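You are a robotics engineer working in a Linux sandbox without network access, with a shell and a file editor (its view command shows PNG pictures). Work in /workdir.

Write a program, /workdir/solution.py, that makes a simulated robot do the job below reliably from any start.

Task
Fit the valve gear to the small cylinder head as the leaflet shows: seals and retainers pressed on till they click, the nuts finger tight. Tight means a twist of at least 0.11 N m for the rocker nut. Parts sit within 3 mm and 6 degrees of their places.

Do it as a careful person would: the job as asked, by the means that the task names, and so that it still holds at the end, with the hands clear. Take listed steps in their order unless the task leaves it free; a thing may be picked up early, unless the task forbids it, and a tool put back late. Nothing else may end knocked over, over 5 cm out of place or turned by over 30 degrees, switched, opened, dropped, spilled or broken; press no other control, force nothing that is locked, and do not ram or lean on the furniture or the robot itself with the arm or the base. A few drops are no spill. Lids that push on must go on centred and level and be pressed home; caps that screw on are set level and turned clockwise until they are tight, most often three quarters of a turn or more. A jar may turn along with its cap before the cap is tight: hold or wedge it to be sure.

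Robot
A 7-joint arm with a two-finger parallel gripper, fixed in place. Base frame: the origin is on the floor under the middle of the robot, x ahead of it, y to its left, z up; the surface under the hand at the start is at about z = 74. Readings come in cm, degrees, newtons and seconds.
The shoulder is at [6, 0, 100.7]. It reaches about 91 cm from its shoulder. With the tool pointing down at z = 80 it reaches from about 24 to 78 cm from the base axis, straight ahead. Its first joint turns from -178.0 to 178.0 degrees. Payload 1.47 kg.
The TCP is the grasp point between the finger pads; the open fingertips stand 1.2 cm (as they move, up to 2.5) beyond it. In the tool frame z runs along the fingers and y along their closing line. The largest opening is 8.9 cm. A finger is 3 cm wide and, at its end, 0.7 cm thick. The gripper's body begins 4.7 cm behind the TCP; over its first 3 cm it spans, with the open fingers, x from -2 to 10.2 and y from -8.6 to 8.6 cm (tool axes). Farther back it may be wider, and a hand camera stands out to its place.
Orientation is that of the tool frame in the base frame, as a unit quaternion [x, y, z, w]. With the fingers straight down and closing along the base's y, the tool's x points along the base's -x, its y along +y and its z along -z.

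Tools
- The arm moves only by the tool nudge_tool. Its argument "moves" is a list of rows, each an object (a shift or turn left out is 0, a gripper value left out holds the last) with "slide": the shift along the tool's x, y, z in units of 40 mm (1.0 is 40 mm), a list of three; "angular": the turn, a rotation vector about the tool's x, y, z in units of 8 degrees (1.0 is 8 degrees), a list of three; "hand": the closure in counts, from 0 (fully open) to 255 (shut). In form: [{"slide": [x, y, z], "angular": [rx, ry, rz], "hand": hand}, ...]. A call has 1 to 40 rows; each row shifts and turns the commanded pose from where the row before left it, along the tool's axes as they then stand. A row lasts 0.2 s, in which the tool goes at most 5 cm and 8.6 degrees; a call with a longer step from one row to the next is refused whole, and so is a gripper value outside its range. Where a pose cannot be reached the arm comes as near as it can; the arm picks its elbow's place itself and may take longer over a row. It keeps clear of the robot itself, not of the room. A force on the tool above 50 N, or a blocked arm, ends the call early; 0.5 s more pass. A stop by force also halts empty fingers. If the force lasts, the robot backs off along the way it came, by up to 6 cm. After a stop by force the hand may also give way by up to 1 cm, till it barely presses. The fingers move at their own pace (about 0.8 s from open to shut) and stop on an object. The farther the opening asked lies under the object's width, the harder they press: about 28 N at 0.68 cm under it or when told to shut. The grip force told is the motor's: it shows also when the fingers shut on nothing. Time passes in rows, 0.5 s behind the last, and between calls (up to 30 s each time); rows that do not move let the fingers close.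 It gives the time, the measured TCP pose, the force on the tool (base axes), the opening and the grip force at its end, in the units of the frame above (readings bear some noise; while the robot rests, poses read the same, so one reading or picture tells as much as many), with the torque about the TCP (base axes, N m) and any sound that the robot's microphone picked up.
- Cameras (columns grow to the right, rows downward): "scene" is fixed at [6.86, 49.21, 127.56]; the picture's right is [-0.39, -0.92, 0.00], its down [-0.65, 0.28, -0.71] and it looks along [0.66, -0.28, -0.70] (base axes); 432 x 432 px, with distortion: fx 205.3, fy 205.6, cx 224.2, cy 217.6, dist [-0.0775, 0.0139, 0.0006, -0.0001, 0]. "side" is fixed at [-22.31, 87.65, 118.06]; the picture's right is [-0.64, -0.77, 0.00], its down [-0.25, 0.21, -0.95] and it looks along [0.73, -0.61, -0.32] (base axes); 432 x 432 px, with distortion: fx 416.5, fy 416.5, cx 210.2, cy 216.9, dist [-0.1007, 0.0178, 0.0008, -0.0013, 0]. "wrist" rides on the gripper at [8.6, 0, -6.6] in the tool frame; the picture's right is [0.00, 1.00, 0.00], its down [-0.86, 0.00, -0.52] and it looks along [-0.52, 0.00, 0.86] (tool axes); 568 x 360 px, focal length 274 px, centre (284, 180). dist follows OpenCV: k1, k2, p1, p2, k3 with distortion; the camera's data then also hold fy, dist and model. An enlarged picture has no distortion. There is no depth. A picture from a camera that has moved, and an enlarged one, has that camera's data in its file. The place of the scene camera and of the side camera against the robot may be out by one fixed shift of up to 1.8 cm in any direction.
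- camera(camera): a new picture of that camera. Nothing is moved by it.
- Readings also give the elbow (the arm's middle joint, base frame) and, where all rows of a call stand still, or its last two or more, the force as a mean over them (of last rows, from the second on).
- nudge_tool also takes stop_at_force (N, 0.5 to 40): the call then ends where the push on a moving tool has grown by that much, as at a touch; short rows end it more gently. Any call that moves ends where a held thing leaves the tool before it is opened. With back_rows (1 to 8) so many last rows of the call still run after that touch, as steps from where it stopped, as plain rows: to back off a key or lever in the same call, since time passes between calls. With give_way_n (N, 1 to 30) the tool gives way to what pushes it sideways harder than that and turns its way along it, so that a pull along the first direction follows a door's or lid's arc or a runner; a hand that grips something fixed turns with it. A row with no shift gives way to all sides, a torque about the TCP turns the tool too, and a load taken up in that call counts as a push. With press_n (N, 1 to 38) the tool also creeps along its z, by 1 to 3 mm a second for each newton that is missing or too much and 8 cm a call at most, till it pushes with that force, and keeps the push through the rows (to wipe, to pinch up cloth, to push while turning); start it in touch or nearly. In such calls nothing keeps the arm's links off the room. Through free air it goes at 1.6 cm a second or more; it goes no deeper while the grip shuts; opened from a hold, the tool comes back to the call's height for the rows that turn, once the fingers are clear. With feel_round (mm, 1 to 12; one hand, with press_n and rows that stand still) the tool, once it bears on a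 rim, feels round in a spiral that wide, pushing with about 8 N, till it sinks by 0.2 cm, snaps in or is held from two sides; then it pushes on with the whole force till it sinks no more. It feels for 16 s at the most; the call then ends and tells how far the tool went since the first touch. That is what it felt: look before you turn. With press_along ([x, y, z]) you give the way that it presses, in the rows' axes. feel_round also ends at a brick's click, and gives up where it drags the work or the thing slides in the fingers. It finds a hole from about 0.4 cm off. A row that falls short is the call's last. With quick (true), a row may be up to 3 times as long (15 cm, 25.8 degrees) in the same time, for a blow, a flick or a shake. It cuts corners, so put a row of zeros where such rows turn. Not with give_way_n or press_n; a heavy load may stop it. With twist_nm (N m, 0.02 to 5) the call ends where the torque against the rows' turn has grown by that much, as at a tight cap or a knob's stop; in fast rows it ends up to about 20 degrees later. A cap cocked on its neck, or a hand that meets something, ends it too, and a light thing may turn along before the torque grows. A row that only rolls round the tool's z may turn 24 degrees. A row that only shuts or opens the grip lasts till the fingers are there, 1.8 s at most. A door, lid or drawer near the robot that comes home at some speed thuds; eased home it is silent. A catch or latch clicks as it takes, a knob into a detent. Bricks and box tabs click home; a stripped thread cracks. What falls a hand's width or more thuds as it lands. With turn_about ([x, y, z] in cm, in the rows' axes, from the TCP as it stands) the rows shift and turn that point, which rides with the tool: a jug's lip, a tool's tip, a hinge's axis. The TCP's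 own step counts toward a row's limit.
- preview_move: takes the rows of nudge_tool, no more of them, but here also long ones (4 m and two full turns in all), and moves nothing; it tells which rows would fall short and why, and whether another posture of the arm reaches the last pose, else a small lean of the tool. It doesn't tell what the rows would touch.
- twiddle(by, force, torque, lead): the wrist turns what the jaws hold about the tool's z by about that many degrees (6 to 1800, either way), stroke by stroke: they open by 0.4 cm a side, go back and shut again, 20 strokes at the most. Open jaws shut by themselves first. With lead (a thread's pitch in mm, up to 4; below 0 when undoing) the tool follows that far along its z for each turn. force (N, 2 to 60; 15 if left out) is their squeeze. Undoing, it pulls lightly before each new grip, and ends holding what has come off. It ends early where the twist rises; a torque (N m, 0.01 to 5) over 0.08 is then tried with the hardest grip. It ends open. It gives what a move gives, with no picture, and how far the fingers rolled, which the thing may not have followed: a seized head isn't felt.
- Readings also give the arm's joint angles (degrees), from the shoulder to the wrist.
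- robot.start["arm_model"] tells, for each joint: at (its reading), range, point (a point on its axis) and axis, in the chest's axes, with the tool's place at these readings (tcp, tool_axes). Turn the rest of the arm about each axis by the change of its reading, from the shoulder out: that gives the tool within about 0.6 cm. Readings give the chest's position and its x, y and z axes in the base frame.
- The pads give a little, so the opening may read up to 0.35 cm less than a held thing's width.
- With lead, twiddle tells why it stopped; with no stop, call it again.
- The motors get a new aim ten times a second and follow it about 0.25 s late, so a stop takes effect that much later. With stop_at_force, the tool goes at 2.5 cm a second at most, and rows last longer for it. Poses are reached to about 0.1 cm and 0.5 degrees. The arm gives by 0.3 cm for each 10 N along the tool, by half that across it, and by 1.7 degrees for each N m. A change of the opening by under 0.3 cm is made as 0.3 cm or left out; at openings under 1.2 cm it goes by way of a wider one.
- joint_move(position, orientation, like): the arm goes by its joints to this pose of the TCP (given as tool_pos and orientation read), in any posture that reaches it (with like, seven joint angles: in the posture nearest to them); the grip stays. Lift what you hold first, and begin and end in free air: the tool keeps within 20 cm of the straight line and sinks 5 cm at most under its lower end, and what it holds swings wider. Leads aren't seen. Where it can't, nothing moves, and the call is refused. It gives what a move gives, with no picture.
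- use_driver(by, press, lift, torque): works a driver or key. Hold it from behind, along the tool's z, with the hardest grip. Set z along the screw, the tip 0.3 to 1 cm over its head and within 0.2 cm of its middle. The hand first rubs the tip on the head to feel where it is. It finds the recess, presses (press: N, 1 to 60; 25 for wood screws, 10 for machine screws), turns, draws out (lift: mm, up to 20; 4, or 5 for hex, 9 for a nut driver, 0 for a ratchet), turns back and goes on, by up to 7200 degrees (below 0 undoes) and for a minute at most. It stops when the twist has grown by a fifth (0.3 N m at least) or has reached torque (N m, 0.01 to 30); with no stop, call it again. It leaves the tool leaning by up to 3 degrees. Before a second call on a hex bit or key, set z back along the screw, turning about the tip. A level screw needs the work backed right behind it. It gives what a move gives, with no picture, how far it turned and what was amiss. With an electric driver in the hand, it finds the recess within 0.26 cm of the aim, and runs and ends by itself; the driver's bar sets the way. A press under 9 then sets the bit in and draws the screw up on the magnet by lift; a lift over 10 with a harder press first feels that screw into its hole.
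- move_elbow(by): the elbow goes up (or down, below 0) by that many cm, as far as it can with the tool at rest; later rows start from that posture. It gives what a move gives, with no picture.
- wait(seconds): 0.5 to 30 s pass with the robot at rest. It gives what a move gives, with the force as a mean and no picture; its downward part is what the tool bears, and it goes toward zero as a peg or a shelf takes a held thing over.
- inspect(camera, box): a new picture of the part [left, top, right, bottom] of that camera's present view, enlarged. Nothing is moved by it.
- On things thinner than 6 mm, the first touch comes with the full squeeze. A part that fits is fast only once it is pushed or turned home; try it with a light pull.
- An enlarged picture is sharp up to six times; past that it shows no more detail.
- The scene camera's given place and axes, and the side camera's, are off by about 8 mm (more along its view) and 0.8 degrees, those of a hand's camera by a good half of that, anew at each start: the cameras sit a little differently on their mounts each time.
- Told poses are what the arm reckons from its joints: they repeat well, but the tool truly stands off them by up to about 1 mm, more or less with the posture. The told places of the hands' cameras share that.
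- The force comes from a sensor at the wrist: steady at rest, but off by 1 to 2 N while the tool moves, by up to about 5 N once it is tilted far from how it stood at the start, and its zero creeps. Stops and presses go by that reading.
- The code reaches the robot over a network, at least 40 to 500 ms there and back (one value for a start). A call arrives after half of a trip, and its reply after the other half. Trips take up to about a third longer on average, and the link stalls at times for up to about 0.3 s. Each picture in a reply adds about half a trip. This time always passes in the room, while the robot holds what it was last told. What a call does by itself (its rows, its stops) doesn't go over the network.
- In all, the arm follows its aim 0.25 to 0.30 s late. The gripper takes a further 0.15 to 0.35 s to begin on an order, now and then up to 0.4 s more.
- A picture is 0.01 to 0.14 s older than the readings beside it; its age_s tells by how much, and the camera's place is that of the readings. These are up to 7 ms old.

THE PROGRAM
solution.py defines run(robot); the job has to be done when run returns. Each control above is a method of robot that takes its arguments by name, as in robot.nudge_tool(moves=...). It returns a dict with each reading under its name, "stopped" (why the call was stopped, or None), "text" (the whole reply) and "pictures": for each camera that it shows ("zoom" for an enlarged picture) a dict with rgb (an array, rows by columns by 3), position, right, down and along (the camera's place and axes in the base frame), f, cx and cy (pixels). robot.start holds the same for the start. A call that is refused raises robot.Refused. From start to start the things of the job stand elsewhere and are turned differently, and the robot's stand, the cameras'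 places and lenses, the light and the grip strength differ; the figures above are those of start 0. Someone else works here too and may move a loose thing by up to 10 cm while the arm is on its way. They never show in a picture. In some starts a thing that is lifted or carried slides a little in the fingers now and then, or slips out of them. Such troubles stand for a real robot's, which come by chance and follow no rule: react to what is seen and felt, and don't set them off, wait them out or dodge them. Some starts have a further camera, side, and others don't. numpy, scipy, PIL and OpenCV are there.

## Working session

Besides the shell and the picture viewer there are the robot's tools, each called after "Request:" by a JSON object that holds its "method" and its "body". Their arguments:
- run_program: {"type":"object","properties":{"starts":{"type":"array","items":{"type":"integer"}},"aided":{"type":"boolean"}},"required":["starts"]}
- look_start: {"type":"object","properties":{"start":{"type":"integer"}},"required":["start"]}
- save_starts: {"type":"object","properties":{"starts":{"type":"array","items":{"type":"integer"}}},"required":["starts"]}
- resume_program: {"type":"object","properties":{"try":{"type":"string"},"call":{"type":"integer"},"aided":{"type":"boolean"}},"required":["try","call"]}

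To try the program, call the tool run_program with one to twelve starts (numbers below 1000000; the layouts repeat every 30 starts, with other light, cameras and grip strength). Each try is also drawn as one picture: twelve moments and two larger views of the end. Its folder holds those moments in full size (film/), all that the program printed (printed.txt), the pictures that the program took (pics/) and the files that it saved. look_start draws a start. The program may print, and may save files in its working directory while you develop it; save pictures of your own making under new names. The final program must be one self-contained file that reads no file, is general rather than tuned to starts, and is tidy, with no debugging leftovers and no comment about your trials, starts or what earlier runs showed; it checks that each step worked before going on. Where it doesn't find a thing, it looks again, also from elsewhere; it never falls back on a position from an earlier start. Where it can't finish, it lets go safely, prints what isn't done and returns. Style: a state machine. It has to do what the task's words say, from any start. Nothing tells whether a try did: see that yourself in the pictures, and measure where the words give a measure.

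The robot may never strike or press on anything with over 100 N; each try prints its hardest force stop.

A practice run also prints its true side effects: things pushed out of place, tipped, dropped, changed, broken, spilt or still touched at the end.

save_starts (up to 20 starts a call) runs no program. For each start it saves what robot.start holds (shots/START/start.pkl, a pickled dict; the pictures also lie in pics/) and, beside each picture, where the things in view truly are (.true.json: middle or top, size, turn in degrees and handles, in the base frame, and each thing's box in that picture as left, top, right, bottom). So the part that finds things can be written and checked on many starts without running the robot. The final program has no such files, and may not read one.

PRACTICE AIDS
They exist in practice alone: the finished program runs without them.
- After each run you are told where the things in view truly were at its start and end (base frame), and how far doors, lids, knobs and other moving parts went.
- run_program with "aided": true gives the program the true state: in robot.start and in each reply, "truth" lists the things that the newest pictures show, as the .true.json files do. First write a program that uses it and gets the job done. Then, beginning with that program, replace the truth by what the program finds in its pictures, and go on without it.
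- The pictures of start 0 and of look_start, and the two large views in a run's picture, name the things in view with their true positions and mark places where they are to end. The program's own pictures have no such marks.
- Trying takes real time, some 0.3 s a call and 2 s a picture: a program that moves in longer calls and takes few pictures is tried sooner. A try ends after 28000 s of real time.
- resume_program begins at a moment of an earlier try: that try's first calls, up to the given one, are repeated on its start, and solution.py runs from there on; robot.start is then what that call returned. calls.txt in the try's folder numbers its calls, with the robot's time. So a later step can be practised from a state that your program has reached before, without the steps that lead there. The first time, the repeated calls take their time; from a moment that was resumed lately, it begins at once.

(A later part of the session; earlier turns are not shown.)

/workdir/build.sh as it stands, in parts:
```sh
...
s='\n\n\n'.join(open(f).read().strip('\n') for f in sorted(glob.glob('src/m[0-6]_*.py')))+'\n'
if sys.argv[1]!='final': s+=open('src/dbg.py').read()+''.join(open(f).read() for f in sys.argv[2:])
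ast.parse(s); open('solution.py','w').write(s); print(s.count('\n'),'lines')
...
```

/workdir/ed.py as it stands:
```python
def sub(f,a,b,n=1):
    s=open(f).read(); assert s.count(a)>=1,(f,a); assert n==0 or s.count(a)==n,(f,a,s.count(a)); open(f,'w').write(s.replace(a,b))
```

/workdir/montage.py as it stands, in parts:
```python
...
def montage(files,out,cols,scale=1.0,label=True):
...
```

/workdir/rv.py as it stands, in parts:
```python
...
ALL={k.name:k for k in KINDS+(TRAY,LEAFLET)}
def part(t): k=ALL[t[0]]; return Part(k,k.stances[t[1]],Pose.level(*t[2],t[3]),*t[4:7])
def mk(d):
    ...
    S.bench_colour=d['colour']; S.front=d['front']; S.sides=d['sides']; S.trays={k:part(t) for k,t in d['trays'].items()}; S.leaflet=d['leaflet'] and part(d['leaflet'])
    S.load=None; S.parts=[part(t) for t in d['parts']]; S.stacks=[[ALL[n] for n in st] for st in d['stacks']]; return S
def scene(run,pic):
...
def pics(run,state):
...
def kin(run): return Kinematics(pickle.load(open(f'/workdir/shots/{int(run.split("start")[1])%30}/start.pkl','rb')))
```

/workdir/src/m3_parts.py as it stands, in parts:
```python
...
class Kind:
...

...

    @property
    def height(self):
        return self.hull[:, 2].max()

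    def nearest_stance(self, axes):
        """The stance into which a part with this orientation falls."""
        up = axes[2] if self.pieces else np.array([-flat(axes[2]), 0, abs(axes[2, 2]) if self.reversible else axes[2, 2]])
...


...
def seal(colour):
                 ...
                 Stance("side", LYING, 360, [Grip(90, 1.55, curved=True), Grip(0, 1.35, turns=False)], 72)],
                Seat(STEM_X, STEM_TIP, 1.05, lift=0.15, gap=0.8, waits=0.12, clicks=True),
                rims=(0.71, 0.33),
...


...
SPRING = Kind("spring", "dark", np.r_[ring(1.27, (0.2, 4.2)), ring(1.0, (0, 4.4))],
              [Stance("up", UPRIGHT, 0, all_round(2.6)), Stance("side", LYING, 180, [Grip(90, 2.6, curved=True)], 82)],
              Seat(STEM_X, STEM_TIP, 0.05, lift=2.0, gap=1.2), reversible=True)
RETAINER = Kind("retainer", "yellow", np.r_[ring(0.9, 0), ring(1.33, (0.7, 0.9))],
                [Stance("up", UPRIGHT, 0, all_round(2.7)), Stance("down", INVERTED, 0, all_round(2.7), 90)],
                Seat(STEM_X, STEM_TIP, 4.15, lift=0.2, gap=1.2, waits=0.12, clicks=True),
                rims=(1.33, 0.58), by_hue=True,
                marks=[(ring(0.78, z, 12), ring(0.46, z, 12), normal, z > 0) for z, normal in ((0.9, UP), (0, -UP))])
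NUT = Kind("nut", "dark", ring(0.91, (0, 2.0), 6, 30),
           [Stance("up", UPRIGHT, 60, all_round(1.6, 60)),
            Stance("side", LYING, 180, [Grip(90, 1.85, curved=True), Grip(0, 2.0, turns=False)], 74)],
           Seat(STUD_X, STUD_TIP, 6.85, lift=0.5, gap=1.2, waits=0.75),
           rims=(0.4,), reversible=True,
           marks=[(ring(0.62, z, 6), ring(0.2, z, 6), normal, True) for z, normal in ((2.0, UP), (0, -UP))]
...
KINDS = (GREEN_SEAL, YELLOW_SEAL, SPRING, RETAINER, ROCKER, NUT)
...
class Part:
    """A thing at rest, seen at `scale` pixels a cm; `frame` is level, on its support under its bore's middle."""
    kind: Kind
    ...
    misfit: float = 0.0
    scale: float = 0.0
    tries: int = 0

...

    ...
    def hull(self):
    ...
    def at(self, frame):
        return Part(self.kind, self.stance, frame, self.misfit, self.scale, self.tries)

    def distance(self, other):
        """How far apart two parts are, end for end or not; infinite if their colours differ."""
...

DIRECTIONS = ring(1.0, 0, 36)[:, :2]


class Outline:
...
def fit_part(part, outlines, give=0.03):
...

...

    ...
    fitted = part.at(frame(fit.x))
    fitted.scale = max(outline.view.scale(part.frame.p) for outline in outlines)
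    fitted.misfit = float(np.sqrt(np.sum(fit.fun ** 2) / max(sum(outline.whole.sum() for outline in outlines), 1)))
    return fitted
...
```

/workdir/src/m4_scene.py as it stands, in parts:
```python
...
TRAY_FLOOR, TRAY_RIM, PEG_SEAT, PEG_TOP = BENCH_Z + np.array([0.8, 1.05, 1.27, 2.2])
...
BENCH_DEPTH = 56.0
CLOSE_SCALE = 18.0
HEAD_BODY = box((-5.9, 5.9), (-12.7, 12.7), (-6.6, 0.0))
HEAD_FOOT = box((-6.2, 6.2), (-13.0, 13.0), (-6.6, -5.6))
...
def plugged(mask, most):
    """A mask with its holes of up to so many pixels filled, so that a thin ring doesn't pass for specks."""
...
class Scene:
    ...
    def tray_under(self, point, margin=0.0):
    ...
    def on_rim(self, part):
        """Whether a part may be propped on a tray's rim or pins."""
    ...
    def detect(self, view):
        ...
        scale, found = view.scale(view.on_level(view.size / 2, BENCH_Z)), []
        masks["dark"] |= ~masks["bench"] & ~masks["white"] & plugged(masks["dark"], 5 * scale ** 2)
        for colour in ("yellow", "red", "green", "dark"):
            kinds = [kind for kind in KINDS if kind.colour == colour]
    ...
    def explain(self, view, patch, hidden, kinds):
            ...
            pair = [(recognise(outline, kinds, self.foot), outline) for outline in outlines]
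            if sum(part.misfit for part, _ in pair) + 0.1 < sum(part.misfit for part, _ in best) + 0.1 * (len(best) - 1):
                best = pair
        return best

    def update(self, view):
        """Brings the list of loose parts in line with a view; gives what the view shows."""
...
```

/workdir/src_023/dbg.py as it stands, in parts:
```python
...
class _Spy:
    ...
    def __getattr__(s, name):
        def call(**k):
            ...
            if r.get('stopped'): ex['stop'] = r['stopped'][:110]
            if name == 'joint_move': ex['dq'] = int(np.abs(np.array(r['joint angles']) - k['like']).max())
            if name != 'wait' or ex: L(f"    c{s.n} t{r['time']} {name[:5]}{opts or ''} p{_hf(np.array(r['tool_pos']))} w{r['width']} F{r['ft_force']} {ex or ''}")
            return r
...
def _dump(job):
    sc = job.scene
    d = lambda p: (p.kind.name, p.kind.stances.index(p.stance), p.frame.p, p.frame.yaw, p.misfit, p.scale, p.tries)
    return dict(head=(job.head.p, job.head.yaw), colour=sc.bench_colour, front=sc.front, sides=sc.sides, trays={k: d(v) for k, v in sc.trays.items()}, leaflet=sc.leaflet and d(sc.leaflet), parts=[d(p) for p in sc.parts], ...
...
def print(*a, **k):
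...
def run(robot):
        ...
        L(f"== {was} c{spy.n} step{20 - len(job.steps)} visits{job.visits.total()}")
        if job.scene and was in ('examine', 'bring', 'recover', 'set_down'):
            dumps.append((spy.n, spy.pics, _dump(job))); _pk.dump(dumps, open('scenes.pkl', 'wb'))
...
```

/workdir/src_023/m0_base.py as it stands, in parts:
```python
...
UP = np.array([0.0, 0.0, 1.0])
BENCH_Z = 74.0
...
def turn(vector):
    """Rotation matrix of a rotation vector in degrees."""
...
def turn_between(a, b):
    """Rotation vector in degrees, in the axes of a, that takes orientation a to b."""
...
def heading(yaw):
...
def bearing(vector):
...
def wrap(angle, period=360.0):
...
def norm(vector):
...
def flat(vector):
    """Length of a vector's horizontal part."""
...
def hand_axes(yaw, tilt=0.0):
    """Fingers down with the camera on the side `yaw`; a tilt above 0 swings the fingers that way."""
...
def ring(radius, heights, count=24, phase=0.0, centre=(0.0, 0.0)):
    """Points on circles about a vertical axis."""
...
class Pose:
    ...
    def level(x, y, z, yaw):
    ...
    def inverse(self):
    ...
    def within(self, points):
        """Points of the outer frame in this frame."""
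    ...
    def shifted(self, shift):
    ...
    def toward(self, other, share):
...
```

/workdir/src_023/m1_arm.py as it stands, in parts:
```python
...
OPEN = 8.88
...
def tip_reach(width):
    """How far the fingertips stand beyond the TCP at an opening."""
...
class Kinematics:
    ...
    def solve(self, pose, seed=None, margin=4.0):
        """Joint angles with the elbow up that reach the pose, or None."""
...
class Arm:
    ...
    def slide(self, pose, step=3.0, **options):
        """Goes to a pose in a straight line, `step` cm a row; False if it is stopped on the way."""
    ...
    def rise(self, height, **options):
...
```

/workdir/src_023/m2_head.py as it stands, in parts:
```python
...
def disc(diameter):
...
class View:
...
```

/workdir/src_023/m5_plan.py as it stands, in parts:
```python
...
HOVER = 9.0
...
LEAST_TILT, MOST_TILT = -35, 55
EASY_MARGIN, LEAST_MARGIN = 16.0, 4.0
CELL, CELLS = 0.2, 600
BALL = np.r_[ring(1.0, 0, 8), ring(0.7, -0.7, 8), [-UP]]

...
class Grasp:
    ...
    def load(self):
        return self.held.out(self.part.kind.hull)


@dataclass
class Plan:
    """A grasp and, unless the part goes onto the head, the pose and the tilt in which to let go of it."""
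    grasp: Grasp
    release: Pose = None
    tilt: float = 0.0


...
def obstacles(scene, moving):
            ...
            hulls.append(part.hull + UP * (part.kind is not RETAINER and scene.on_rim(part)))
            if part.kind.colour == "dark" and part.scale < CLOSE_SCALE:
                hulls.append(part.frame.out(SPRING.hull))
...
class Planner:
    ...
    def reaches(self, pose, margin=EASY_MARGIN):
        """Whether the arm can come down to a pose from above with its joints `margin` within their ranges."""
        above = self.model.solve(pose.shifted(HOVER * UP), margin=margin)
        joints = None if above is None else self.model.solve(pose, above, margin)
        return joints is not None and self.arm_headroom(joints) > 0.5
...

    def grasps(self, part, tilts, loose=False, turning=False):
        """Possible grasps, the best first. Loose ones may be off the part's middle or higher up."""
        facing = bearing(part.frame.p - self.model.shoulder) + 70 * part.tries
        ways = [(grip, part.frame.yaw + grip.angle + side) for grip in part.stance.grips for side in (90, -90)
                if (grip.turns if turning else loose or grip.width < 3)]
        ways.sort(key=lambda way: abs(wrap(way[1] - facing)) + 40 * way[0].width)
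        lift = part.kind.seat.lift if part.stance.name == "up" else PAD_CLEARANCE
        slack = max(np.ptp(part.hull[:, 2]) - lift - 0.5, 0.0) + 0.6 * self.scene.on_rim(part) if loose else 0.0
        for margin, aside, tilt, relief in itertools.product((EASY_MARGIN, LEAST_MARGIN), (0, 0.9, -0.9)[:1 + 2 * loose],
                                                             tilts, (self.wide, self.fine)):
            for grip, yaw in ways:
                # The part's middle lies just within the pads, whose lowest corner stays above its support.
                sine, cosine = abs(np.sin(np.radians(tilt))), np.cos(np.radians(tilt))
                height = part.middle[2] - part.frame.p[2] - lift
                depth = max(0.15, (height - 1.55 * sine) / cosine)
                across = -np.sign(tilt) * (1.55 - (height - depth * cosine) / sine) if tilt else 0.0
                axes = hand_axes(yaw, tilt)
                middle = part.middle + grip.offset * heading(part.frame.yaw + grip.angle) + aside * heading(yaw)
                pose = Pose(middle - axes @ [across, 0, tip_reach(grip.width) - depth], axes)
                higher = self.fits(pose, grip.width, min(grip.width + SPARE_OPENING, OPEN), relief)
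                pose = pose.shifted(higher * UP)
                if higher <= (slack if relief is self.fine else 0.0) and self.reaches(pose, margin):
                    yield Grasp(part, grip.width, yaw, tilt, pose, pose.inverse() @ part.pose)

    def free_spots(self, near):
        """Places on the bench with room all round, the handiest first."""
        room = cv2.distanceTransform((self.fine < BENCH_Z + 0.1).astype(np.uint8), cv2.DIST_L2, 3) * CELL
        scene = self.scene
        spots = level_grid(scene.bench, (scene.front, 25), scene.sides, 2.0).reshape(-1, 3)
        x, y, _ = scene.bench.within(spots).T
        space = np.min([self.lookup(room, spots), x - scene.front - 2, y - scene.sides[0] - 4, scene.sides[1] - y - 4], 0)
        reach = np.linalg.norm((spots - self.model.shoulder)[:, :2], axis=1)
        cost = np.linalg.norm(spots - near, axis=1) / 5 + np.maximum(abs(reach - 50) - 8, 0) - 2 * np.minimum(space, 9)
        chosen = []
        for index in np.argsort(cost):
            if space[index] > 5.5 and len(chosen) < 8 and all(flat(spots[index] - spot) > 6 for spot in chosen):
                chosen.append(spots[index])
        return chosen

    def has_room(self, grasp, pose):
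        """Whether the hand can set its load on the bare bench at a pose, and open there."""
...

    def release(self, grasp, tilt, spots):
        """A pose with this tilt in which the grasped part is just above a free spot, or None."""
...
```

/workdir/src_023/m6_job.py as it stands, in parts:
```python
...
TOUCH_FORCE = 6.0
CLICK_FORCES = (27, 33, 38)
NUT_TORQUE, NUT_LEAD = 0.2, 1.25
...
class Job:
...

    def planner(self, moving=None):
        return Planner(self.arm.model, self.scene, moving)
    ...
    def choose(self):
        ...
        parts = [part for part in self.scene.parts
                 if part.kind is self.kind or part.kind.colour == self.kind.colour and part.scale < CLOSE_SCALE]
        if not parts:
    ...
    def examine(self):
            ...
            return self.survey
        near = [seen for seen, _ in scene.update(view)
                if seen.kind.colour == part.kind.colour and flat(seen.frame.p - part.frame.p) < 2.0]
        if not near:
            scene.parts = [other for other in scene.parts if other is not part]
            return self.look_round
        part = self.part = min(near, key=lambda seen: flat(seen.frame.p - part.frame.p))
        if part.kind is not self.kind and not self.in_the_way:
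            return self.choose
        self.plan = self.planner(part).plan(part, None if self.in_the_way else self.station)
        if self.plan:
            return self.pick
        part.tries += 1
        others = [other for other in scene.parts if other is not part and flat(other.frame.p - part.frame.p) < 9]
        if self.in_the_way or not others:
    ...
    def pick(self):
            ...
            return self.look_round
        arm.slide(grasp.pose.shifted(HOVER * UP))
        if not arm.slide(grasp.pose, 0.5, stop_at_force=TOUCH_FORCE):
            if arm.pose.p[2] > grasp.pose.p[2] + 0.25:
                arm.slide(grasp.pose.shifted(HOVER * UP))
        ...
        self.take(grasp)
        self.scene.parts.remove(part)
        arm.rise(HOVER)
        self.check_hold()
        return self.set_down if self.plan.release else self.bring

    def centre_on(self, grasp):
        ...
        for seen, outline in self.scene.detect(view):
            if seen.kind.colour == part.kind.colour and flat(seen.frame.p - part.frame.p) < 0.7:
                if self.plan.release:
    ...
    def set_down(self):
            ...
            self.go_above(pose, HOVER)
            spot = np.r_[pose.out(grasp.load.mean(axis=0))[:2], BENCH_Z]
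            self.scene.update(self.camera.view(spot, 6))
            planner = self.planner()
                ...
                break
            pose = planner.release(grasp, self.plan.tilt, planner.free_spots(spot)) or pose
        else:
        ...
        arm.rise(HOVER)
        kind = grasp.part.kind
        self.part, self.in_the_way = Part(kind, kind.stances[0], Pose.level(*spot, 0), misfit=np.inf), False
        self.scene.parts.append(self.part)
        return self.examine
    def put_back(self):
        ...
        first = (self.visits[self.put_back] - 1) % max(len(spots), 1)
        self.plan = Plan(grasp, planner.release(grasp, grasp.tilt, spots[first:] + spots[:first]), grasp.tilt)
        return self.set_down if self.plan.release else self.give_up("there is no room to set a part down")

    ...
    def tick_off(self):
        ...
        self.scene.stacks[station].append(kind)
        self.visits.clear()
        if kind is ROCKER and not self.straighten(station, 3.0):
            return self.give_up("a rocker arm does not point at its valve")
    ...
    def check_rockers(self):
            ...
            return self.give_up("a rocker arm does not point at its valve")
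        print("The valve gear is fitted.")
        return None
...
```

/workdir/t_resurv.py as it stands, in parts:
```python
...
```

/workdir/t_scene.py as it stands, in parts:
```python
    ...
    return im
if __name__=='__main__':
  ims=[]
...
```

```bash
cd /workdir && python3 - <<'P'
import re,glob,numpy as np
for f in sorted(glob.glob('runs/023_*/log.txt')):
    out=[];st=None
    for l in open(f):
        if m:=re.match(r'== (\w+) c(\d+) step(\d+)',l): st=m[1]; step=int(m[3]); 
        elif st=='feel_seat' and step<4 and (m:=re.match(r"\s+c(\d+) t(\S+) nudge\{'stop_at_force': (\S+?)\} p\[(.*?)\] w(\S+) F\[(.*?)\](.*)",l)):
            p=np.array(m[4].split(),float); 
            if m[3]=='6.0': p0=p; out.append(f'| s{step} c{m[1]}')
            else: out.append(f"{m[3]}{'*' if 'snap' in m[7] else ''}:w{m[5]}"+('' if 'snap' in m[7] else f" d({p[0]-p0[0]:.2f},{p[1]-p0[1]:.2f})"))
    print(f[9:16],' '.join(out))
P
```

```text
start32 | s0 c82 27*:w0.67 | s1 c112 27*:w0.7 | s2 c142 27:w0.67 d(0.07,0.00) 33*:w0.67 | s3 c189 27*:w0.7
start33 | s0 c64 27*:w0.72 | s1 c96 27*:w0.72 | s2 c128 27*:w0.72 | s3 c164 27:w0.72 d(0.01,-0.02) 33*:w0.72
start37 | s0 c79 27:w0.75 d(0.05,-0.08) 33:w0.75 d(-0.02,0.00) 38*:w0.75 | s1 c133 27*:w0.68 | s2 c163 27*:w0.82 | s3 c216 27*:w0.61
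start38 | s0 c92 27:w0.66 d(-0.03,0.01) 33*:w0.66 | s1 c127 27*:w0.73 | s2 c198 27*:w0.73 | s3 c247 27:w0.59 d(0.15,0.03) 33:w0.59 d(0.18,0.02) 38*:w0.59
start39 | s0 c66 27*:w0.67 | s1 c113 27*:w0.7 | s2 c148 27*:w0.67 | s3 c179 27*:w0.67
start40 | s0 c73 27*:w0.72 | s1 c105 27*:w0.68 | s2 c137 27*:w0.72 | s3 c184 27*:w0.79
start43 | s0 c64 27*:w0.72 | s1 c94 27*:w0.72 | s2 c124 27*:w0.79 | s3 c154 27*:w0.72
start46 | s0 c70 27:w0.59 d(0.09,0.07) 33:w0.59 d(0.10,0.07) 38*:w0.59 | s1 c136 27*:w0.59 | s2 c168 27:w0.73 d(0.11,0.04) 33*:w0.73 | s3 c203 27:w1.01 d(0.05,0.00) 33*:w0.73
start53 | s0 c66 27:w0.6 d(0.08,0.01) 33:w0.6 d(0.09,0.01) 38*:w0.6 | s1 c102 27:w0.81 d(0.04,-0.06) 33*:w0.81 | s2 c148 27*:w0.73 | s3 c178 27*:w0.68
start57 | s0 c69 27*:w0.79 | s1 c99 27*:w0.73 | s2 c153 27*:w0.77 | s3 c202 27:w0.59 d(0.03,-0.08) 33:w0.59 d(0.04,-0.08) 38*:w0.59
start58 | s0 c70 27*:w0.84 | s1 c104 27:w0.6 d(0.05,0.04) 33*:w0.6 | s2 c135 27*:w0.72 | s3 c169 27*:w0.72
start59 | s0 c67 27*:w0.72 | s1 c99 27*:w0.72 | s2 c144 27*:w0.68 | s3 c178 27*:w0.72
```

```bash
cd /workdir && python3 - <<'P'
from ed import sub
sub('src/m3_parts.py','lift=0.15, gap=0.8, waits','lift=0.15, gap=0.92, waits')
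f='src/m5_plan.py'
sub(f,'''EASY_MARGIN, LEAST_MARGIN = 16.0, 4.0
''','''EASY_MARGIN, LEAST_MARGIN = 16.0, 4.0
MOST_SPIN = 155.0
''')
sub(f,'''        return self.held.out(self.part.kind.hull)

''','''        return self.held.out(self.part.kind.hull)

    def landing(self, pose):
        """The part as it should come to rest on the bench when it is let go at a pose of the tool."""
        kind, placed = self.part.kind, pose @ self.held
        stance = kind.nearest_stance(placed.R)
        frame = Pose.level(*placed.out(UP * kind.height / 2)[:2], BENCH_Z, bearing(placed.R @ stance.axes[0]))
        return Part(kind, stance, frame, misfit=np.inf)

''')
sub(f,'''        above = self.model.solve(pose.shifted(HOVER * UP), margin=margin)
''','''        if abs(wrap(pose.yaw - bearing(pose.p - self.model.shoulder))) > MOST_SPIN - margin:
            return False
        above = self.model.solve(pose.shifted(HOVER * UP), margin=margin)
''')
s=open(f).read()
a=s.index('    def grasps(self'); b=s.index('    def free_spots')
s=s[:a]+'''    def grasps(self, part, tilts, loose=False, turning=False):
        """Possible grasps that haven't failed yet, the best first. Loose ones may be off the middle or higher up."""
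        facing = bearing(part.frame.p - self.model.shoulder) + 70 * part.tries
        ways = [(grip, part.frame.yaw + grip.angle + side) for grip in part.stance.grips for side in (90, -90)
                if (grip.turns if turning else loose or grip.width < 3)]
        ways.sort(key=lambda way: abs(wrap(way[1] - facing)) + 40 * way[0].width)
        lift = part.kind.seat.lift if part.stance.name == "up" else PAD_CLEARANCE
        height = part.middle[2] - part.frame.p[2] - lift
        for margin, aside, tilt, relief in itertools.product((EASY_MARGIN, LEAST_MARGIN), (0, 0.9, -0.9)[:1 + 2 * loose],
                                                             tilts, (self.wide, self.fine)):
            # The part's middle lies just within the pads, whose lowest corner stays above its support.
            sine, cosine = abs(np.sin(np.radians(tilt))), np.cos(np.radians(tilt))
            depth = max(0.15, (height - 1.55 * sine) / cosine)
            across = -np.sign(tilt) * (1.55 - (height - depth * cosine) / sine) if tilt else 0.0
            for grip, yaw in ways:
                axes = hand_axes(yaw, tilt)
                middle = part.middle + grip.offset * heading(part.frame.yaw + grip.angle) + aside * heading(yaw)
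                pose = Pose(middle - axes @ [across, 0, tip_reach(grip.width) - depth], axes)
                higher = self.fits(pose, grip.width, min(grip.width + SPARE_OPENING, OPEN), relief)
                slack = depth - 0.25 if grip.curved else depth + np.ptp(part.hull[:, 2]) / 2 - 0.45
                pose = pose.shifted(higher * UP)
                if (higher <= max(slack, 0.0) * (loose and relief is self.fine)
                        and not self.failed(pose) and self.reaches(pose, margin)):
                    yield Grasp(part, grip.width, yaw, tilt, pose, pose.inverse() @ part.pose)

    def failed(self, pose):
        return any(norm(pose.p - miss.p) < 0.6 and norm(turn_between(pose.R, miss.R)) < 10 for miss in self.scene.misses)

    def fitting(self, part, station):
        """Grasps with which a part can go straight to a station."""
        for grasp in self.grasps(part, (0,)) if part.stance.name == "up" else ():
            if self.reaches(seated(grasp, self.scene.head, station), LEAST_MARGIN):
                yield grasp

    def turning(self, part):
        """Grasps with which a part can be turned towards upright, each with the tilt to end in."""
        ends = {tilt: tilt - np.sign(tilt) * part.stance.swing for tilt in (45, 50, 40, 55, -25, -20, -30, -35)}
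        tilts = [tilt for tilt, end in ends.items() if end != tilt and LEAST_TILT <= end <= MOST_TILT]
        for grasp in self.grasps(part, tilts, turning=True):
            if part.kind.reversible or (hand_axes(0, ends[grasp.tilt]) @ grasp.held.R)[2, 2] > part.pose.R[2, 2] + 0.7:
                yield grasp, ends[grasp.tilt]

    def leads_on(self, part, station):
        """Whether a part that comes to rest about like this can be taken a step further."""
        variants = [part.at(part.frame @ Pose.level(0, 0, 0, spin)) for spin in (-15, 15)]
        return all(any(self.fitting(variant, station)) or any(self.turning(variant)) for variant in variants)

'''+s[b:]
a=s.index('    def release(self')
s=s[:a]+'''    def release(self, grasp, tilt, spots, station):
        """A pose with this tilt in which to let go on a free spot, if possible so as to get on to a station; or None."""
        makeshift = None
        for spot, spin in itertools.product(spots, (0, 45, -45, 90, -90, 130, -130)):
            axes = hand_axes(bearing(spot - self.model.shoulder) + spin, tilt)
            lowest = min((grasp.load @ axes[2]).min(), (finger_points(grasp.width) @ axes[2]).min() - PAD_CLEARANCE)
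            middle = axes @ grasp.load.mean(axis=0)
            pose = Pose(spot - [middle[0], middle[1], lowest], axes)
            if self.has_room(grasp, pose) and self.reaches(pose):
                if station is None or self.leads_on(grasp.landing(pose), station):
                    return pose
                makeshift = pose
        return makeshift

    def plan(self, part, station):
        """How to fit a part at a station, else how to turn it upright, else how to move it into the open."""
        settled = station is not None and (part.kind is RETAINER or not self.scene.on_rim(part))
        for grasp in self.fitting(part, station) if settled else ():
            return Plan(grasp)
        spots = self.free_spots(part.frame.p)
        moves = ((grasp, grasp.tilt) for grasp in self.grasps(part, (0, 20, 35, -20, 50), loose=True))
        for grasp, tilt in itertools.chain(self.turning(part) if settled else (), moves):
            release = self.release(grasp, tilt, spots, station)
            if release:
                return Plan(grasp, release, tilt)
        return None
'''
open(f,'w').write(s)
f='src/m6_job.py'
sub(f,'CLICK_FORCES = (27, 33, 38)','CLICK_FORCES = (28, 35, 40)')
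sub(f,'''    def planner(self, moving=None):''','''    @property
    def goal(self):
        """The station to which the chosen part is to go, or None if it only has to make way."""
        return None if self.in_the_way else self.station

    def planner(self, moving=None):''')
sub(f,'''        near = [seen for seen, _ in scene.update(view)
                if seen.kind.colour == part.kind.colour and flat(seen.frame.p - part.frame.p) < 2.0]
''','''        near = [seen for seen, _ in scene.update(view) if seen.distance(part) < 2.0]
''')
sub(f,'''min(near, key=lambda seen: flat(seen.frame.p - part.frame.p))''','''min(near, key=part.distance)''')
sub(f,'''plan(part, None if self.in_the_way else self.station)
        if self.plan:
            return self.pick
        part.tries += 1
''','''plan(part, self.goal)
        if self.plan:
            return self.pick
        part.tries += 1
        scene.misses.clear()
''')
sub(f,'''        arm.slide(grasp.pose.shifted(HOVER * UP))
        if not arm.slide(grasp.pose, 0.5,''','''        arm.slide(grasp.pose.shifted(HOVER * UP))
        self.scene.misses.append(grasp.pose)
        if not arm.slide(grasp.pose, 0.5,''')
sub(f,'''if seen.kind.colour == part.kind.colour and flat(seen.frame.p - part.frame.p) < 0.7:''','''if seen.distance(part) < 0.7:''')
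sub(f,'''            spot = np.r_[pose.out(grasp.load.mean(axis=0))[:2], BENCH_Z]
''','''            spot = grasp.landing(pose).frame.p
''')
sub(f,'planner.free_spots(spot)) or pose','planner.free_spots(spot), self.goal) or pose')
sub(f,'''        kind = grasp.part.kind
        self.part, self.in_the_way = Part(kind, kind.stances[0], Pose.level(*spot, 0), misfit=np.inf), False
''','''        self.part, self.in_the_way = grasp.landing(pose), False
''')
sub(f,'''        self.plan = Plan(grasp, planner.release(grasp, grasp.tilt, spots[first:] + spots[:first]), grasp.tilt)
''','''        self.plan = Plan(grasp, planner.release(grasp, grasp.tilt, spots[first:] + spots[:first], self.goal), grasp.tilt)
''')
sub(f,'''        self.visits.clear()
''','''        self.scene.misses.clear()
        self.visits.clear()
''')
sub(f,'''        self.scene.parts.remove(part)
        arm.rise(HOVER)
        self.check_hold()
''','''        self.scene.parts.remove(part)
        arm.rise(HOVER)
        self.check_hold()
        self.scene.misses.pop()
''')
sub('rv.py','S.load=None;','S.load=None; S.misses=[];')
P
./build.sh dev; python3 -c "
from rv import *
K=kin('x_start0'); print(K.limits)"
```

```text
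1733 lines
[[-175.  175.]
 [-116.  118.]
 [-175.  175.]
 [  -3.  181.]
 [-175.  175.]
 [ -95.  178.]
 [-175.  175.]]
```

```bash
cd /workdir && cat > mk_layouts.py <<'P'
import t_scene, pickle, rv, numpy as np
out={}
def dump(S):
    d=lambda p:(p.kind.name,p.kind.stances.index(p.stance),p.frame.p,p.frame.yaw,0.03,25.0,0)
    return dict(head=(S.head.p,S.head.yaw),colour=S.bench_colour,front=S.front,sides=S.sides,trays={k:d(v) for k,v in S.trays.items()},leaflet=S.leaflet and d(S.leaflet),parts=[d(p) for p in S.parts],stacks=[[] for _ in range(4)])
for s in t_scene.STARTS:
    D,Vs,H,S=t_scene.build(s)
    for k in ('s0a','s0b','s1a','s1b','s2a','s2b'): S.update(Vs[k])
    for k in Vs:
        if k[0]=='p' and k[1:].isdigit(): S.update(Vs[k])
    out[s]=dump(S)
for run in ['023_start58']+[f'024_start{n}' for n in (1,5,6,11,12,17,18,20,22,24,26)]:
    ds=pickle.load(open(f'runs/{run}/scenes.pkl','rb')); S=rv.mk(ds[0][2]); S.parts=[]
    for n,step,half in rv.pics(run,'survey'):
        if n<=ds[0][1] and half>0:
            v=rv.view(run,n); v.error=ds[0][2]['error']; S.update(v)
    out[int(run.split('start')[1])%30]=dump(S)
for s in sorted(out):
    c=[sum(p[0]==k.name for p in out[s]['parts']) for k in rv.KINDS]
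    if c!=[2,2,4,4,4,4]: print(s,c,[(p[0],p[1],p[2].round(0)) for p in out[s]['parts'] if p[0] in('spring','nut')])
pickle.dump(out,open('layouts.pkl','wb')); print(len(out))
P
python3 mk_layouts.py
cat > sim.py <<'P'
# offline planning simulator: sim.py slip_prob seed layouts...
import rv
from rv import *
LAY=pickle.load(open('layouts.pkl','rb'))
class Fake:
    class Refused(Exception): pass
    def __init__(s,lay,rng,slip):
        s.start=pickle.load(open(f'shots/{lay}/start.pkl','rb')); s.K=Kinematics(s.start); s.q=np.array(s.start['joint angles'],float); s.pose=s.K.tool; s.w=8.88
        s.rng=rng; s.slip=slip; s.notes=[]; s.t=0; s.job=None; s.held=None
    def reply(s): return {'tool_pos':s.pose.p,'orientation':Rotation.from_matrix(s.pose.R).as_quat(),'joint angles':s.q,'width':s.w,'stopped':None}
    def wait(s,seconds): s.t+=1; return s.reply()
    def maybe_slip(s,a,b):
        if s.held is None or s.rng.random()>s.slip: return
        p=a.toward(b,s.rng.random()).p; kind=s.held.kind; s.held=None; s.w=0.0; S=s.job.scene
        W=mk(s.d); W.parts=s.world; P=Planner(s.K,W)
        for i in range(500):
            xy=p[:2]+s.rng.normal(0,4+i*.03,2); st=kind.stances[s.rng.integers(len(kind.stances))]
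            if kind is SPRING: st=kind.stances[1]
            z=TRAY_FLOOR if S.tray_under(np.r_[xy,74]) else BENCH_Z
            q=Part(kind,st,Pose.level(*xy,z,s.rng.uniform(-180,180)),.03,25.)
            loc=S.bench.within(q.hull); pts=np.concatenate([q.hull+(q.middle-q.hull)*f for f in (.15,.4,.7,1)])
            if loc[:,0].min()>S.front and abs(loc[:,1]).max()<59 and P.lookup(P.fine,pts).max()<z+.3: break
        s.world.append(q); s.notes.append(f'[drop {kind.name[:6]}/{st.name} {S.bench.within(q.frame.p)[:2].round(0)}]')
    def joint_move(s,position,orientation,like):
        a=s.pose; s.t+=2+np.abs(np.array(like)-s.q).max()/40; s.pose=Pose(np.array(position),Rotation.from_quat(orientation).as_matrix()); s.q=np.array(like); s.maybe_slip(a,s.pose); return s.reply()
    def nudge_tool(s,moves,**k):
        s.t+=1+.2*len(moves)
        for m in moves:
            if 'hand' in m:
                s.w=8.88*(1-m['hand']/255); j=s.job
                if m['hand']==255 and j.plan:
                    near=min(s.world,key=lambda q:flat(q.middle-s.pose.p)); s.world.remove(near); s.held=near; s.w=j.plan.grasp.width
                elif s.held is not None:
                    if s.pose.p[2]<82 and flat(s.pose.p-j.head.p)>6 and s.state=='set_down':
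                        q=j.grasp.landing(s.pose); q=q.at(q.frame@Pose.level(*s.rng.normal(0,.3,2),0,s.rng.normal(0,6))); q.misfit=.03; q.scale=25.; s.world.append(q)
                    s.held=None
            else: s.pose=s.pose@Pose(np.array(m['slide'])*4,turn(np.array(m.get('angular',[0,0,0]))*8))
        q=s.K.solve(s.pose,s.q,0.0)
        if q is None: s.notes.append(f'[UNREACH {s.state} r{flat(s.pose.p-s.K.shoulder):.0f} z{s.pose.p[2]:.0f}]')
        else: s.q=q
        return s.reply()
class V: pass
def simulate(lay,slip,seed,verbose=False):
    rng=np.random.default_rng(seed*100+lay); R=Fake(lay,rng,slip); R.d=LAY[lay]; J=R.job=Job(R); S=mk(R.d); R.world=list(mk(R.d).parts); J.scene=S; J.head=S.head
    def view(point=None,half=0.):
        v=V(); v.point=point; v.half=half; v.tool=J.arm.pose; R.t+=2; return v
    J.camera.view=view
    def update(v):
        seen=[q.at(q.frame) for q in R.world if flat(q.middle-v.point)<v.half*1.2]
        for k in list(S.parts):
            for q in seen:
                if q.distance(k)<1.4: q.tries=k.tries
            if flat(k.middle-v.point)<v.half*1.2 or any(q.distance(k)<1.4 for q in seen): S.parts.remove(k)
        S.parts+=seen; return [(q,None) for q in seen]
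    S.update=update; S.trays_moved=lambda v:False; S.detect=lambda v:[]
    S.measure=lambda v,p:p
    J.centre_on=lambda g:True
    rv.fit_head=lambda views,head,calibrate=False:head
    rv.find_top=lambda v,p,k,r:(p,3.)
    def survey(): update(view(S.head.p,200)); R.t+=60; return J.choose
    def thread():
        J.arm.slide(J.seated()); J.let_go(); J.arm.rise(CLEAR_Z-J.arm.aim.p[2]); R.t+=20; return J.tick_off
    J.survey=survey; J.thread=thread
    rv.print=lambda *a:R.notes.append('<'+a[0][:70]+'>') if 'is fitted' not in a[0] else None
    st=J.choose; picks=0; t0=time.process_time()
    while st:
        R.state=was=st.__name__; t1=time.process_time(); st=J.advance(st)
        if st and st.__name__=='pick':
            picks+=1; g=J.plan.grasp
            if verbose or J.visits[J.pick]>=2+(g.part.kind is NUT): R.notes.append(f"{g.part.kind.name[:6]}/{g.part.stance.name}:t{g.tilt}y{wrap(g.yaw-bearing(g.pose.p-J.shoulder)):.0f}"+(f'>{J.plan.tilt}' if J.plan.release else '')+('(way)' if J.in_the_way else ''))
        elif was=='examine' and st and st.__name__ in('examine','choose'):
            q=Planner.last; n=f'NOPLAN({q.kind.name[:6]}/{q.stance.name}{S.bench.within(q.frame.p)[:2].round(0)} y{q.frame.yaw:.0f} r{flat(q.frame.p-J.shoulder):.0f})'
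            if n not in R.notes: R.notes.append(n); FAIL.append((lay,q.kind.name,q.kind.stances.index(q.stance),q.frame.p,q.frame.yaw))
        if time.process_time()-t1>8: R.notes.append(f'cpu:{was}{time.process_time()-t1:.0f}')
        if time.process_time()-t0>400: break
    print(lay,'OK ' if not J.steps else 'FAIL',f'picks{picks} t{R.t:.0f} cpu{time.process_time()-t0:.0f}',' '.join(R.notes)[:900].replace('  ',' '),flush=True)
FAIL=[]
_plan=Planner.plan
def plan(self,part,station): Planner.last=part; return _plan(self,part,station)
Planner.plan=plan
if __name__=='__main__':
    for lay in [int(a) for a in sys.argv[3:]] or range(30): simulate(lay,float(sys.argv[1]),int(sys.argv[2]),len(sys.argv)==4)
P
export OMP_NUM_THREADS=1 OPENBLAS_NUM_THREADS=1; timeout 500 python3 sim.py 0 0 0
```

```text
0 [2, 2, 5, 4, 4, 4] [('nut', 1, array([ 47., -28.,  74.])), ('nut', 1, array([40., 24., 74.])), ('spring', 0, array([45., 45., 75.])), ('nut', 1, array([ 47., -24.,  74.])), ('nut', 1, array([ 68., -19.,  74.])), ('spring', 0, array([40., 32., 74.])), ('spring', 0, array([34., 30., 74.])), ('spring', 0, array([59., 45., 74.])), ('spring', 0, array([46., 65., 74.]))]
8 [2, 2, 3, 4, 4, 5] [('nut', 1, array([70., 22., 74.])), ('nut', 1, array([43., 19., 74.])), ('nut', 1, array([46., 10., 74.])), ('nut', 1, array([37., 20., 74.])), ('spring', 0, array([34., 26., 74.])), ('spring', 0, array([28., 71., 74.])), ('spring', 0, array([ 2., 59., 74.])), ('nut', 1, array([-0., 55., 74.]))]
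9 [2, 2, 5, 4, 4, 4] [('nut', 1, array([ -4., -60.,  74.])), ('nut', 1, array([ 27., -37.,  74.])), ('spring', 0, array([ 39., -32.,  75.])), ('nut', 1, array([ 17., -70.,  74.])), ('nut', 1, array([ 10., -55.,  74.])), ('spring', 0, array([ 32., -30.,  75.])), ('spring', 0, array([ 43., -34.,  75.])), ('spring', 0, array([ 56., -44.,  74.])), ('spring', 0, array([ 47., -11.,  74.]))]
19 [2, 2, 6, 4, 4, 4] [('nut', 1, array([69.,  5., 74.])), ('nut', 1, array([51., 24., 75.])), ('spring', 0, array([17., 60., 75.])), ('nut', 1, array([47., 13., 74.])), ('nut', 1, array([28., 33., 74.])), ('spring', 0, array([17., 44., 74.])), ('spring', 1, array([18., 43., 74.])), ('spring', 0, array([21., 40., 74.])), ('spring', 0, array([14., 55., 75.])), ('spring', 0, array([15., 79., 74.]))]
21 [2, 2, 5, 4, 4, 4] [('nut', 1, array([ 43., -53.,  74.])), ('spring', 0, array([55.,  5., 75.])), ('nut', 1, array([ 50., -34.,  75.])), ('nut', 1, array([ 43., -33.,  74.])), ('nut', 1, array([49., -8., 74.])), ('spring', 0, array([76.,  1., 74.])), ('spring', 0, array([44., 18., 74.])), ('spring', 0, array([56., 28., 74.])), ('spring', 0, array([60., 32., 74.]))]
25 [2, 2, 5, 4, 4, 4] [('nut', 1, array([36., 29., 74.])), ('spring', 1, array([24., 53., 75.])), ('nut', 1, array([68., 15., 75.])), ('nut', 1, array([75., 33., 74.])), ('nut', 1, array([47., 13., 74.])), ('spring', 0, array([30., 31., 74.])), ('spring', 0, array([24., 41., 74.])), ('spring', 0, array([19., 79., 74.])), ('spring', 0, array([ 3., 64., 74.]))]
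29 [2, 2, 5, 4, 4, 4] [('nut', 1, array([ 64., -14.,  74.])), ('nut', 1, array([52.,  1., 74.])), ('nut', 1, array([90., -1., 74.])), ('spring', 0, array([56.,  6., 74.])), ('nut', 1, array([36., 19., 74.])), ('spring', 0, array([37., 44., 75.])), ('spring', 0, array([19., 35., 74.])), ('spring', 1, array([19., 34., 74.])), ('spring', 0, array([26., 57., 74.]))]
30
0 OK  picks28 t1397 cpu5 green /up:t0y-1 yellow/up:t0y-2 yellow/up:t35y-3>35 yellow/up:t0y-4 green /up:t0y-4 spring/up:t0y-27 spring/up:t0y-2 spring/up:t0y-4 spring/up:t0y5 retain/up:t0y-1 retain/up:t0y-4 retain/up:t0y-7 retain/up:t0y5 rocker/up:t0y61>0 rocker/up:t0y2 rocker/up:t0y-59>0 rocker/up:t0y-142 rocker/up:t0y144 rocker/up:t0y53>0 rocker/up:t0y2 nut/side:t45y-26>-29 nut/up:t0y11 nut/side:t45y46>-29 nut/up:t0y25 nut/side:t45y-34>-29 nut/up:t0y21 nut/side:t45y6>-29 nut/up:t0y26
```

```bash
cd /workdir && export OMP_NUM_THREADS=1 OPENBLAS_NUM_THREADS=1; python3 - <<'P'
from ed import sub
f='src/m4_scene.py'
sub(f,'''        masks["dark"] |= ~masks["bench"] & ~masks["white"] & plugged(masks["dark"], 5 * scale ** 2)
''','''        coloured = np.any([masks[colour] for colour in ("yellow", "red", "green", "white", "bench")], axis=0)
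        masks["dark"] |= plugged(masks["dark"] & ~hidden, 5 * scale ** 2) & ~ndimage.binary_dilation(coloured, disc(7))
''')
P
(python3 t_resurv.py $(cd runs; ls -d 024_* 023_*) | grep -v "\] \[2, 2, 4, 4, 4, 4\]" > /tmp/a.txt &) ; cat > t_ph.py <<'P'
from t_scene import *
ims=[]
for s in STARTS:
    D,Vs,H,S=build(s); last=None
    for k in ['s0a','s0b','s1a','s1b','s2a','s2b']+[k for k in Vs if k[0]=='p' and k[1:].isdigit()]:
        S.update(Vs[k]); c=[sum(p.kind is k for p in S.parts) for k in KINDS]
        if k[0]=='p' or k=='s2b':
            if c!=last and (c!=[2,2,4,4,4,4] or last): print(s,k,c); 
            if c!=last and k[0]=='p' and c!=[2,2,4,4,4,4]: ims.append(draw(Vs[k],S))
            last=c
if ims: montage(ims[:9],'v/a.png',3,.8,False)
P
python3 t_ph.py; sleep 20; cat /tmp/a.txt
```

```text
3 s2b [2, 2, 3, 4, 4, 5]
3 p9 [2, 2, 4, 4, 4, 4]
4 s2b [2, 2, 5, 4, 4, 4]
4 p10 [2, 2, 4, 4, 4, 4]
8 p12 [2, 2, 3, 4, 4, 5]
10 s2b [2, 2, 4, 4, 3, 3]
10 p1 [2, 2, 4, 4, 3, 4]
10 p4 [2, 2, 4, 4, 4, 4]
13 s2b [2, 2, 3, 4, 4, 5]
13 p8 [2, 2, 4, 4, 4, 4]
19 p8 [2, 2, 5, 4, 4, 4]
29 p10 [2, 2, 5, 4, 4, 4]
023_start33 [2, 2, 3, 4, 4, 3] [2, 2, 4, 4, 4, 3] []
023_start39 [2, 2, 2, 4, 4, 5] [2, 2, 2, 4, 4, 6] []
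023_start43 [2, 2, 2, 4, 4, 4] [2, 2, 3, 4, 4, 5] []
```

View /workdir/v/a.png

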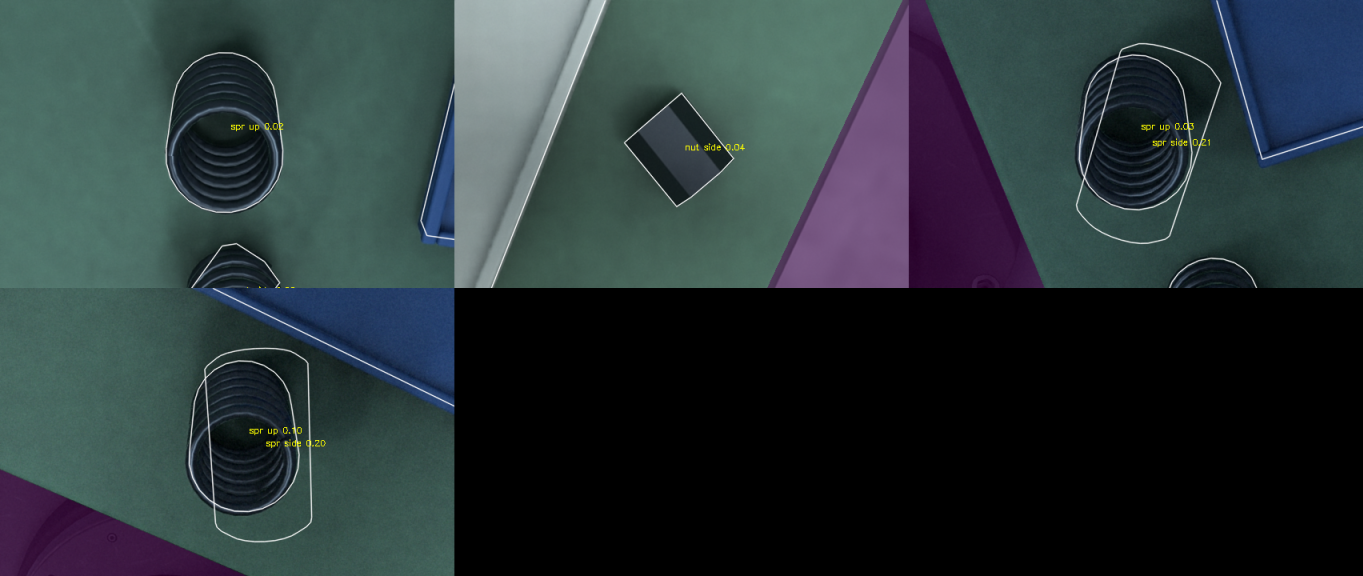

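```bash
cd /workdir && export OMP_NUM_THREADS=1 OPENBLAS_NUM_THREADS=1; python3 - <<'P'
from ed import sub
f='src/m3_parts.py'
sub(f,'''    """A thing at rest, seen at `scale` pixels a cm; `frame` is level, on its support under its bore's middle."""''','''    """A thing at rest, `sure` once seen whole from close by; `frame` is level, on its support under its bore's middle."""''')
sub(f,'    scale: float = 0.0\n','    sure: bool = False\n')
sub(f,'self.misfit, self.scale, self.tries','self.misfit, self.sure, self.tries')
sub(f,'''    fitted.scale = max(outline.view.scale(part.frame.p) for outline in outlines)
''','''    fitted.sure = any(one.view.scale(part.frame.p) > CLOSE_SCALE and one.whole.mean() > 0.75 for one in outlines)
''')
sub(f,'''DIRECTIONS = ring(1.0, 0, 36)[:, :2]
''','''DIRECTIONS = ring(1.0, 0, 36)[:, :2]
CLOSE_SCALE = 18.0
''')
f='src/m4_scene.py'
sub(f,'CLOSE_SCALE = 18.0\n','')
sub(f,'''            if sum(part.misfit for part, _ in pair) + 0.1 < sum(part.misfit for part, _ in best) + 0.1 * (len(best) - 1):
                best = pair
''','''            if pair[0][0].distance(pair[1][0]) < 0.4 * sum(part.stance.grips[0].width for part, _ in pair):
                pair = [min(pair, key=lambda reading: reading[0].misfit + 1 - reading[1].patch.sum() / len(pixels))]
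            if sum(part.misfit for part, _ in pair) + 0.1 < sum(part.misfit for part, _ in best) + 0.1 * (len(best) - 1):
                best = pair
''')
sub('src/m5_plan.py','part.kind.colour == "dark" and part.scale < CLOSE_SCALE','part.kind.colour == "dark" and not part.sure')
f='src/m6_job.py'
sub(f,'and part.scale < CLOSE_SCALE]','and not part.sure]')
sub(f,'''        part = self.part = min(near, key=part.distance)
''','''        part = self.part = min(near, key=part.distance)
        part.sure = True
''')
sub('src/dbg.py','p.misfit, p.scale, p.tries','p.misfit, 25 * p.sure, p.tries')
sub('rv.py','*t[4:7])','t[4],t[5]>=18,t[6])')
sub('sim.py',',.03,25.)',',.03,True)'); sub('sim.py','q.scale=25.','q.sure=True')
P
(python3 t_resurv.py $(cd runs; ls -d 024_* 023_*) | grep -v "\] \[2, 2, 4, 4, 4, 4\]" > /tmp/a.txt;  python3 t_closefit.py > /tmp/closefit_new.txt &) ; python3 t_ph.py; cat /tmp/a.txt; sleep 30; cat /tmp/closefit_new.txt
```

```text
3 s2b [2, 2, 3, 4, 4, 5]
3 p9 [2, 2, 4, 4, 4, 4]
8 p12 [2, 2, 3, 4, 4, 5]
10 s2b [2, 2, 4, 4, 3, 3]
10 p1 [2, 2, 4, 4, 3, 4]
10 p4 [2, 2, 4, 4, 4, 4]
13 s2b [2, 2, 3, 4, 4, 5]
13 p8 [2, 2, 4, 4, 4, 4]
023_start33 [2, 2, 3, 4, 4, 3] [2, 2, 4, 4, 4, 3] []
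023_start39 [2, 2, 2, 4, 4, 5] [2, 2, 2, 4, 4, 6] []
023_start43 [2, 2, 2, 4, 4, 4] [2, 2, 3, 4, 4, 5] []
2 p1 ('nut', 'side') 90 nut side 0.12 0.0 yaw 10 [-0.06 -0.05 -0.01] rim False
3 p1 ('nut', 'side') 90 nut side 0.14 0.0 yaw -38 [ 0.01  0.05 -0.01] rim True
3 p2 ('nut', 'side') 90 nut side 0.02 0.0 yaw 13 [ 0.03  0.09 -0.01] rim False
4 p4 ('rocker', 'up') 11 rocker arm down 0.1 0.02 yaw 2 [-0.23  0.08 -0.52] rim True
7 p2 ('nut', 'side') 90 nut side 0.07 0.0 yaw -28 [ 0.17  0.03 -0.02] rim False
13 p1 ('rocker', 'side') 90 rocker arm side 0.03 0.0 yaw 90 [-0.   -0.01  0.05] rim False
13 p3 ('nut', 'side') 90 nut side 0.03 0.14 yaw 8 [ 0.02 -0.04 -0.01] rim False
14 p1 ('rocker', 'up') 12 rocker arm up 0.13 0.0 yaw 1 [-0.03 -0.19 -0.36] rim True
19 p2 ('rocker', 'up') 15 rocker arm up 0.16 0.0 yaw 1 [-0.14 -0.06 -0.44] rim True
21 p2 ('rocker', 'up') 17 rocker arm up 0.1 0.0 yaw 2 [-0.05 -0.27 -0.38] rim True
21 p9 ('spring', 'up') 0 spring up 0.15 0.25 yaw 0 [ 0.1  -0.05  0.01] rim False
25 p1 ('nut', 'side') 90 nut side 0.06 0.0 yaw 10 [-0.01  0.02 -0.02] rim True
27 p5 ('rocker', 'up') none
27 p7 ('spring', 'up') 0 spring side 0.14 0.25 yaw 0 [-0.76 -0.65 -0.93] rim False
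('nut', 'side') 35 [-0.016  0.025 -0.016  0.042  0.033  0.    -0.026] [0.076 0.081 0.002 0.03  0.028 0.024 5.834]
('rocker', 'top') 47 [-0.022  0.016  0.014 -0.005  2.806] [0.056 0.063 0.026 0.02  0.261]
('rocker', 'up') 47 [-0.04   0.023  0.001  0.025 -0.006  0.     0.088] [0.054 0.062 0.005 0.007 0.015 0.    0.506]
('spring', 'up') 65 [-0.007  0.007  0.002  0.026 -0.006  0.25   0.   ] [0.06  0.055 0.005 0.027 0.032 0.    0.   ]
('seal', 'top') 46 [-0.018 -0.014  0.055 -0.001  2.74 ] [0.047 0.068 0.027 0.011 0.156]
('seal', 'up') 46 [-0.071 -0.005 -0.026  0.022  0.015  0.002  0.   ] [0.049 0.065 0.001 0.007 0.014 0.024 0.   ]
('retainer', 'top') 18 [-0.037  0.005  0.     0.     3.323] [0.052 0.07  0.    0.    0.211]
('retainer', 'up') 18 [-0.051  0.005 -0.081  0.01   0.005  0.     0.   ] [0.053 0.07  0.001 0.003 0.003 0.011 0.   ]
('seal', 'down') 5 [-0.046  0.003 -0.025  0.016 -0.004  0.     0.   ] [0.05  0.088 0.002 0.027 0.032 0.005 0.   ]
('seal', 'side') 1 [-0.019 -0.025 -0.029  0.051 -0.021  0.     0.508] [0. 0. 0. 0. 0. 0. 0.]
('spring', 'side') 2 [-0.065 -0.071 -0.036  0.073  0.046  0.25   0.683] [0.014 0.03  0.    0.009 0.011 0.    0.108]
('rocker', 'side') 1 [ 0.009  0.013  0.048  0.025  0.002  0.    89.534] [0. 0. 0. 0. 0. 0. 0.]
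```

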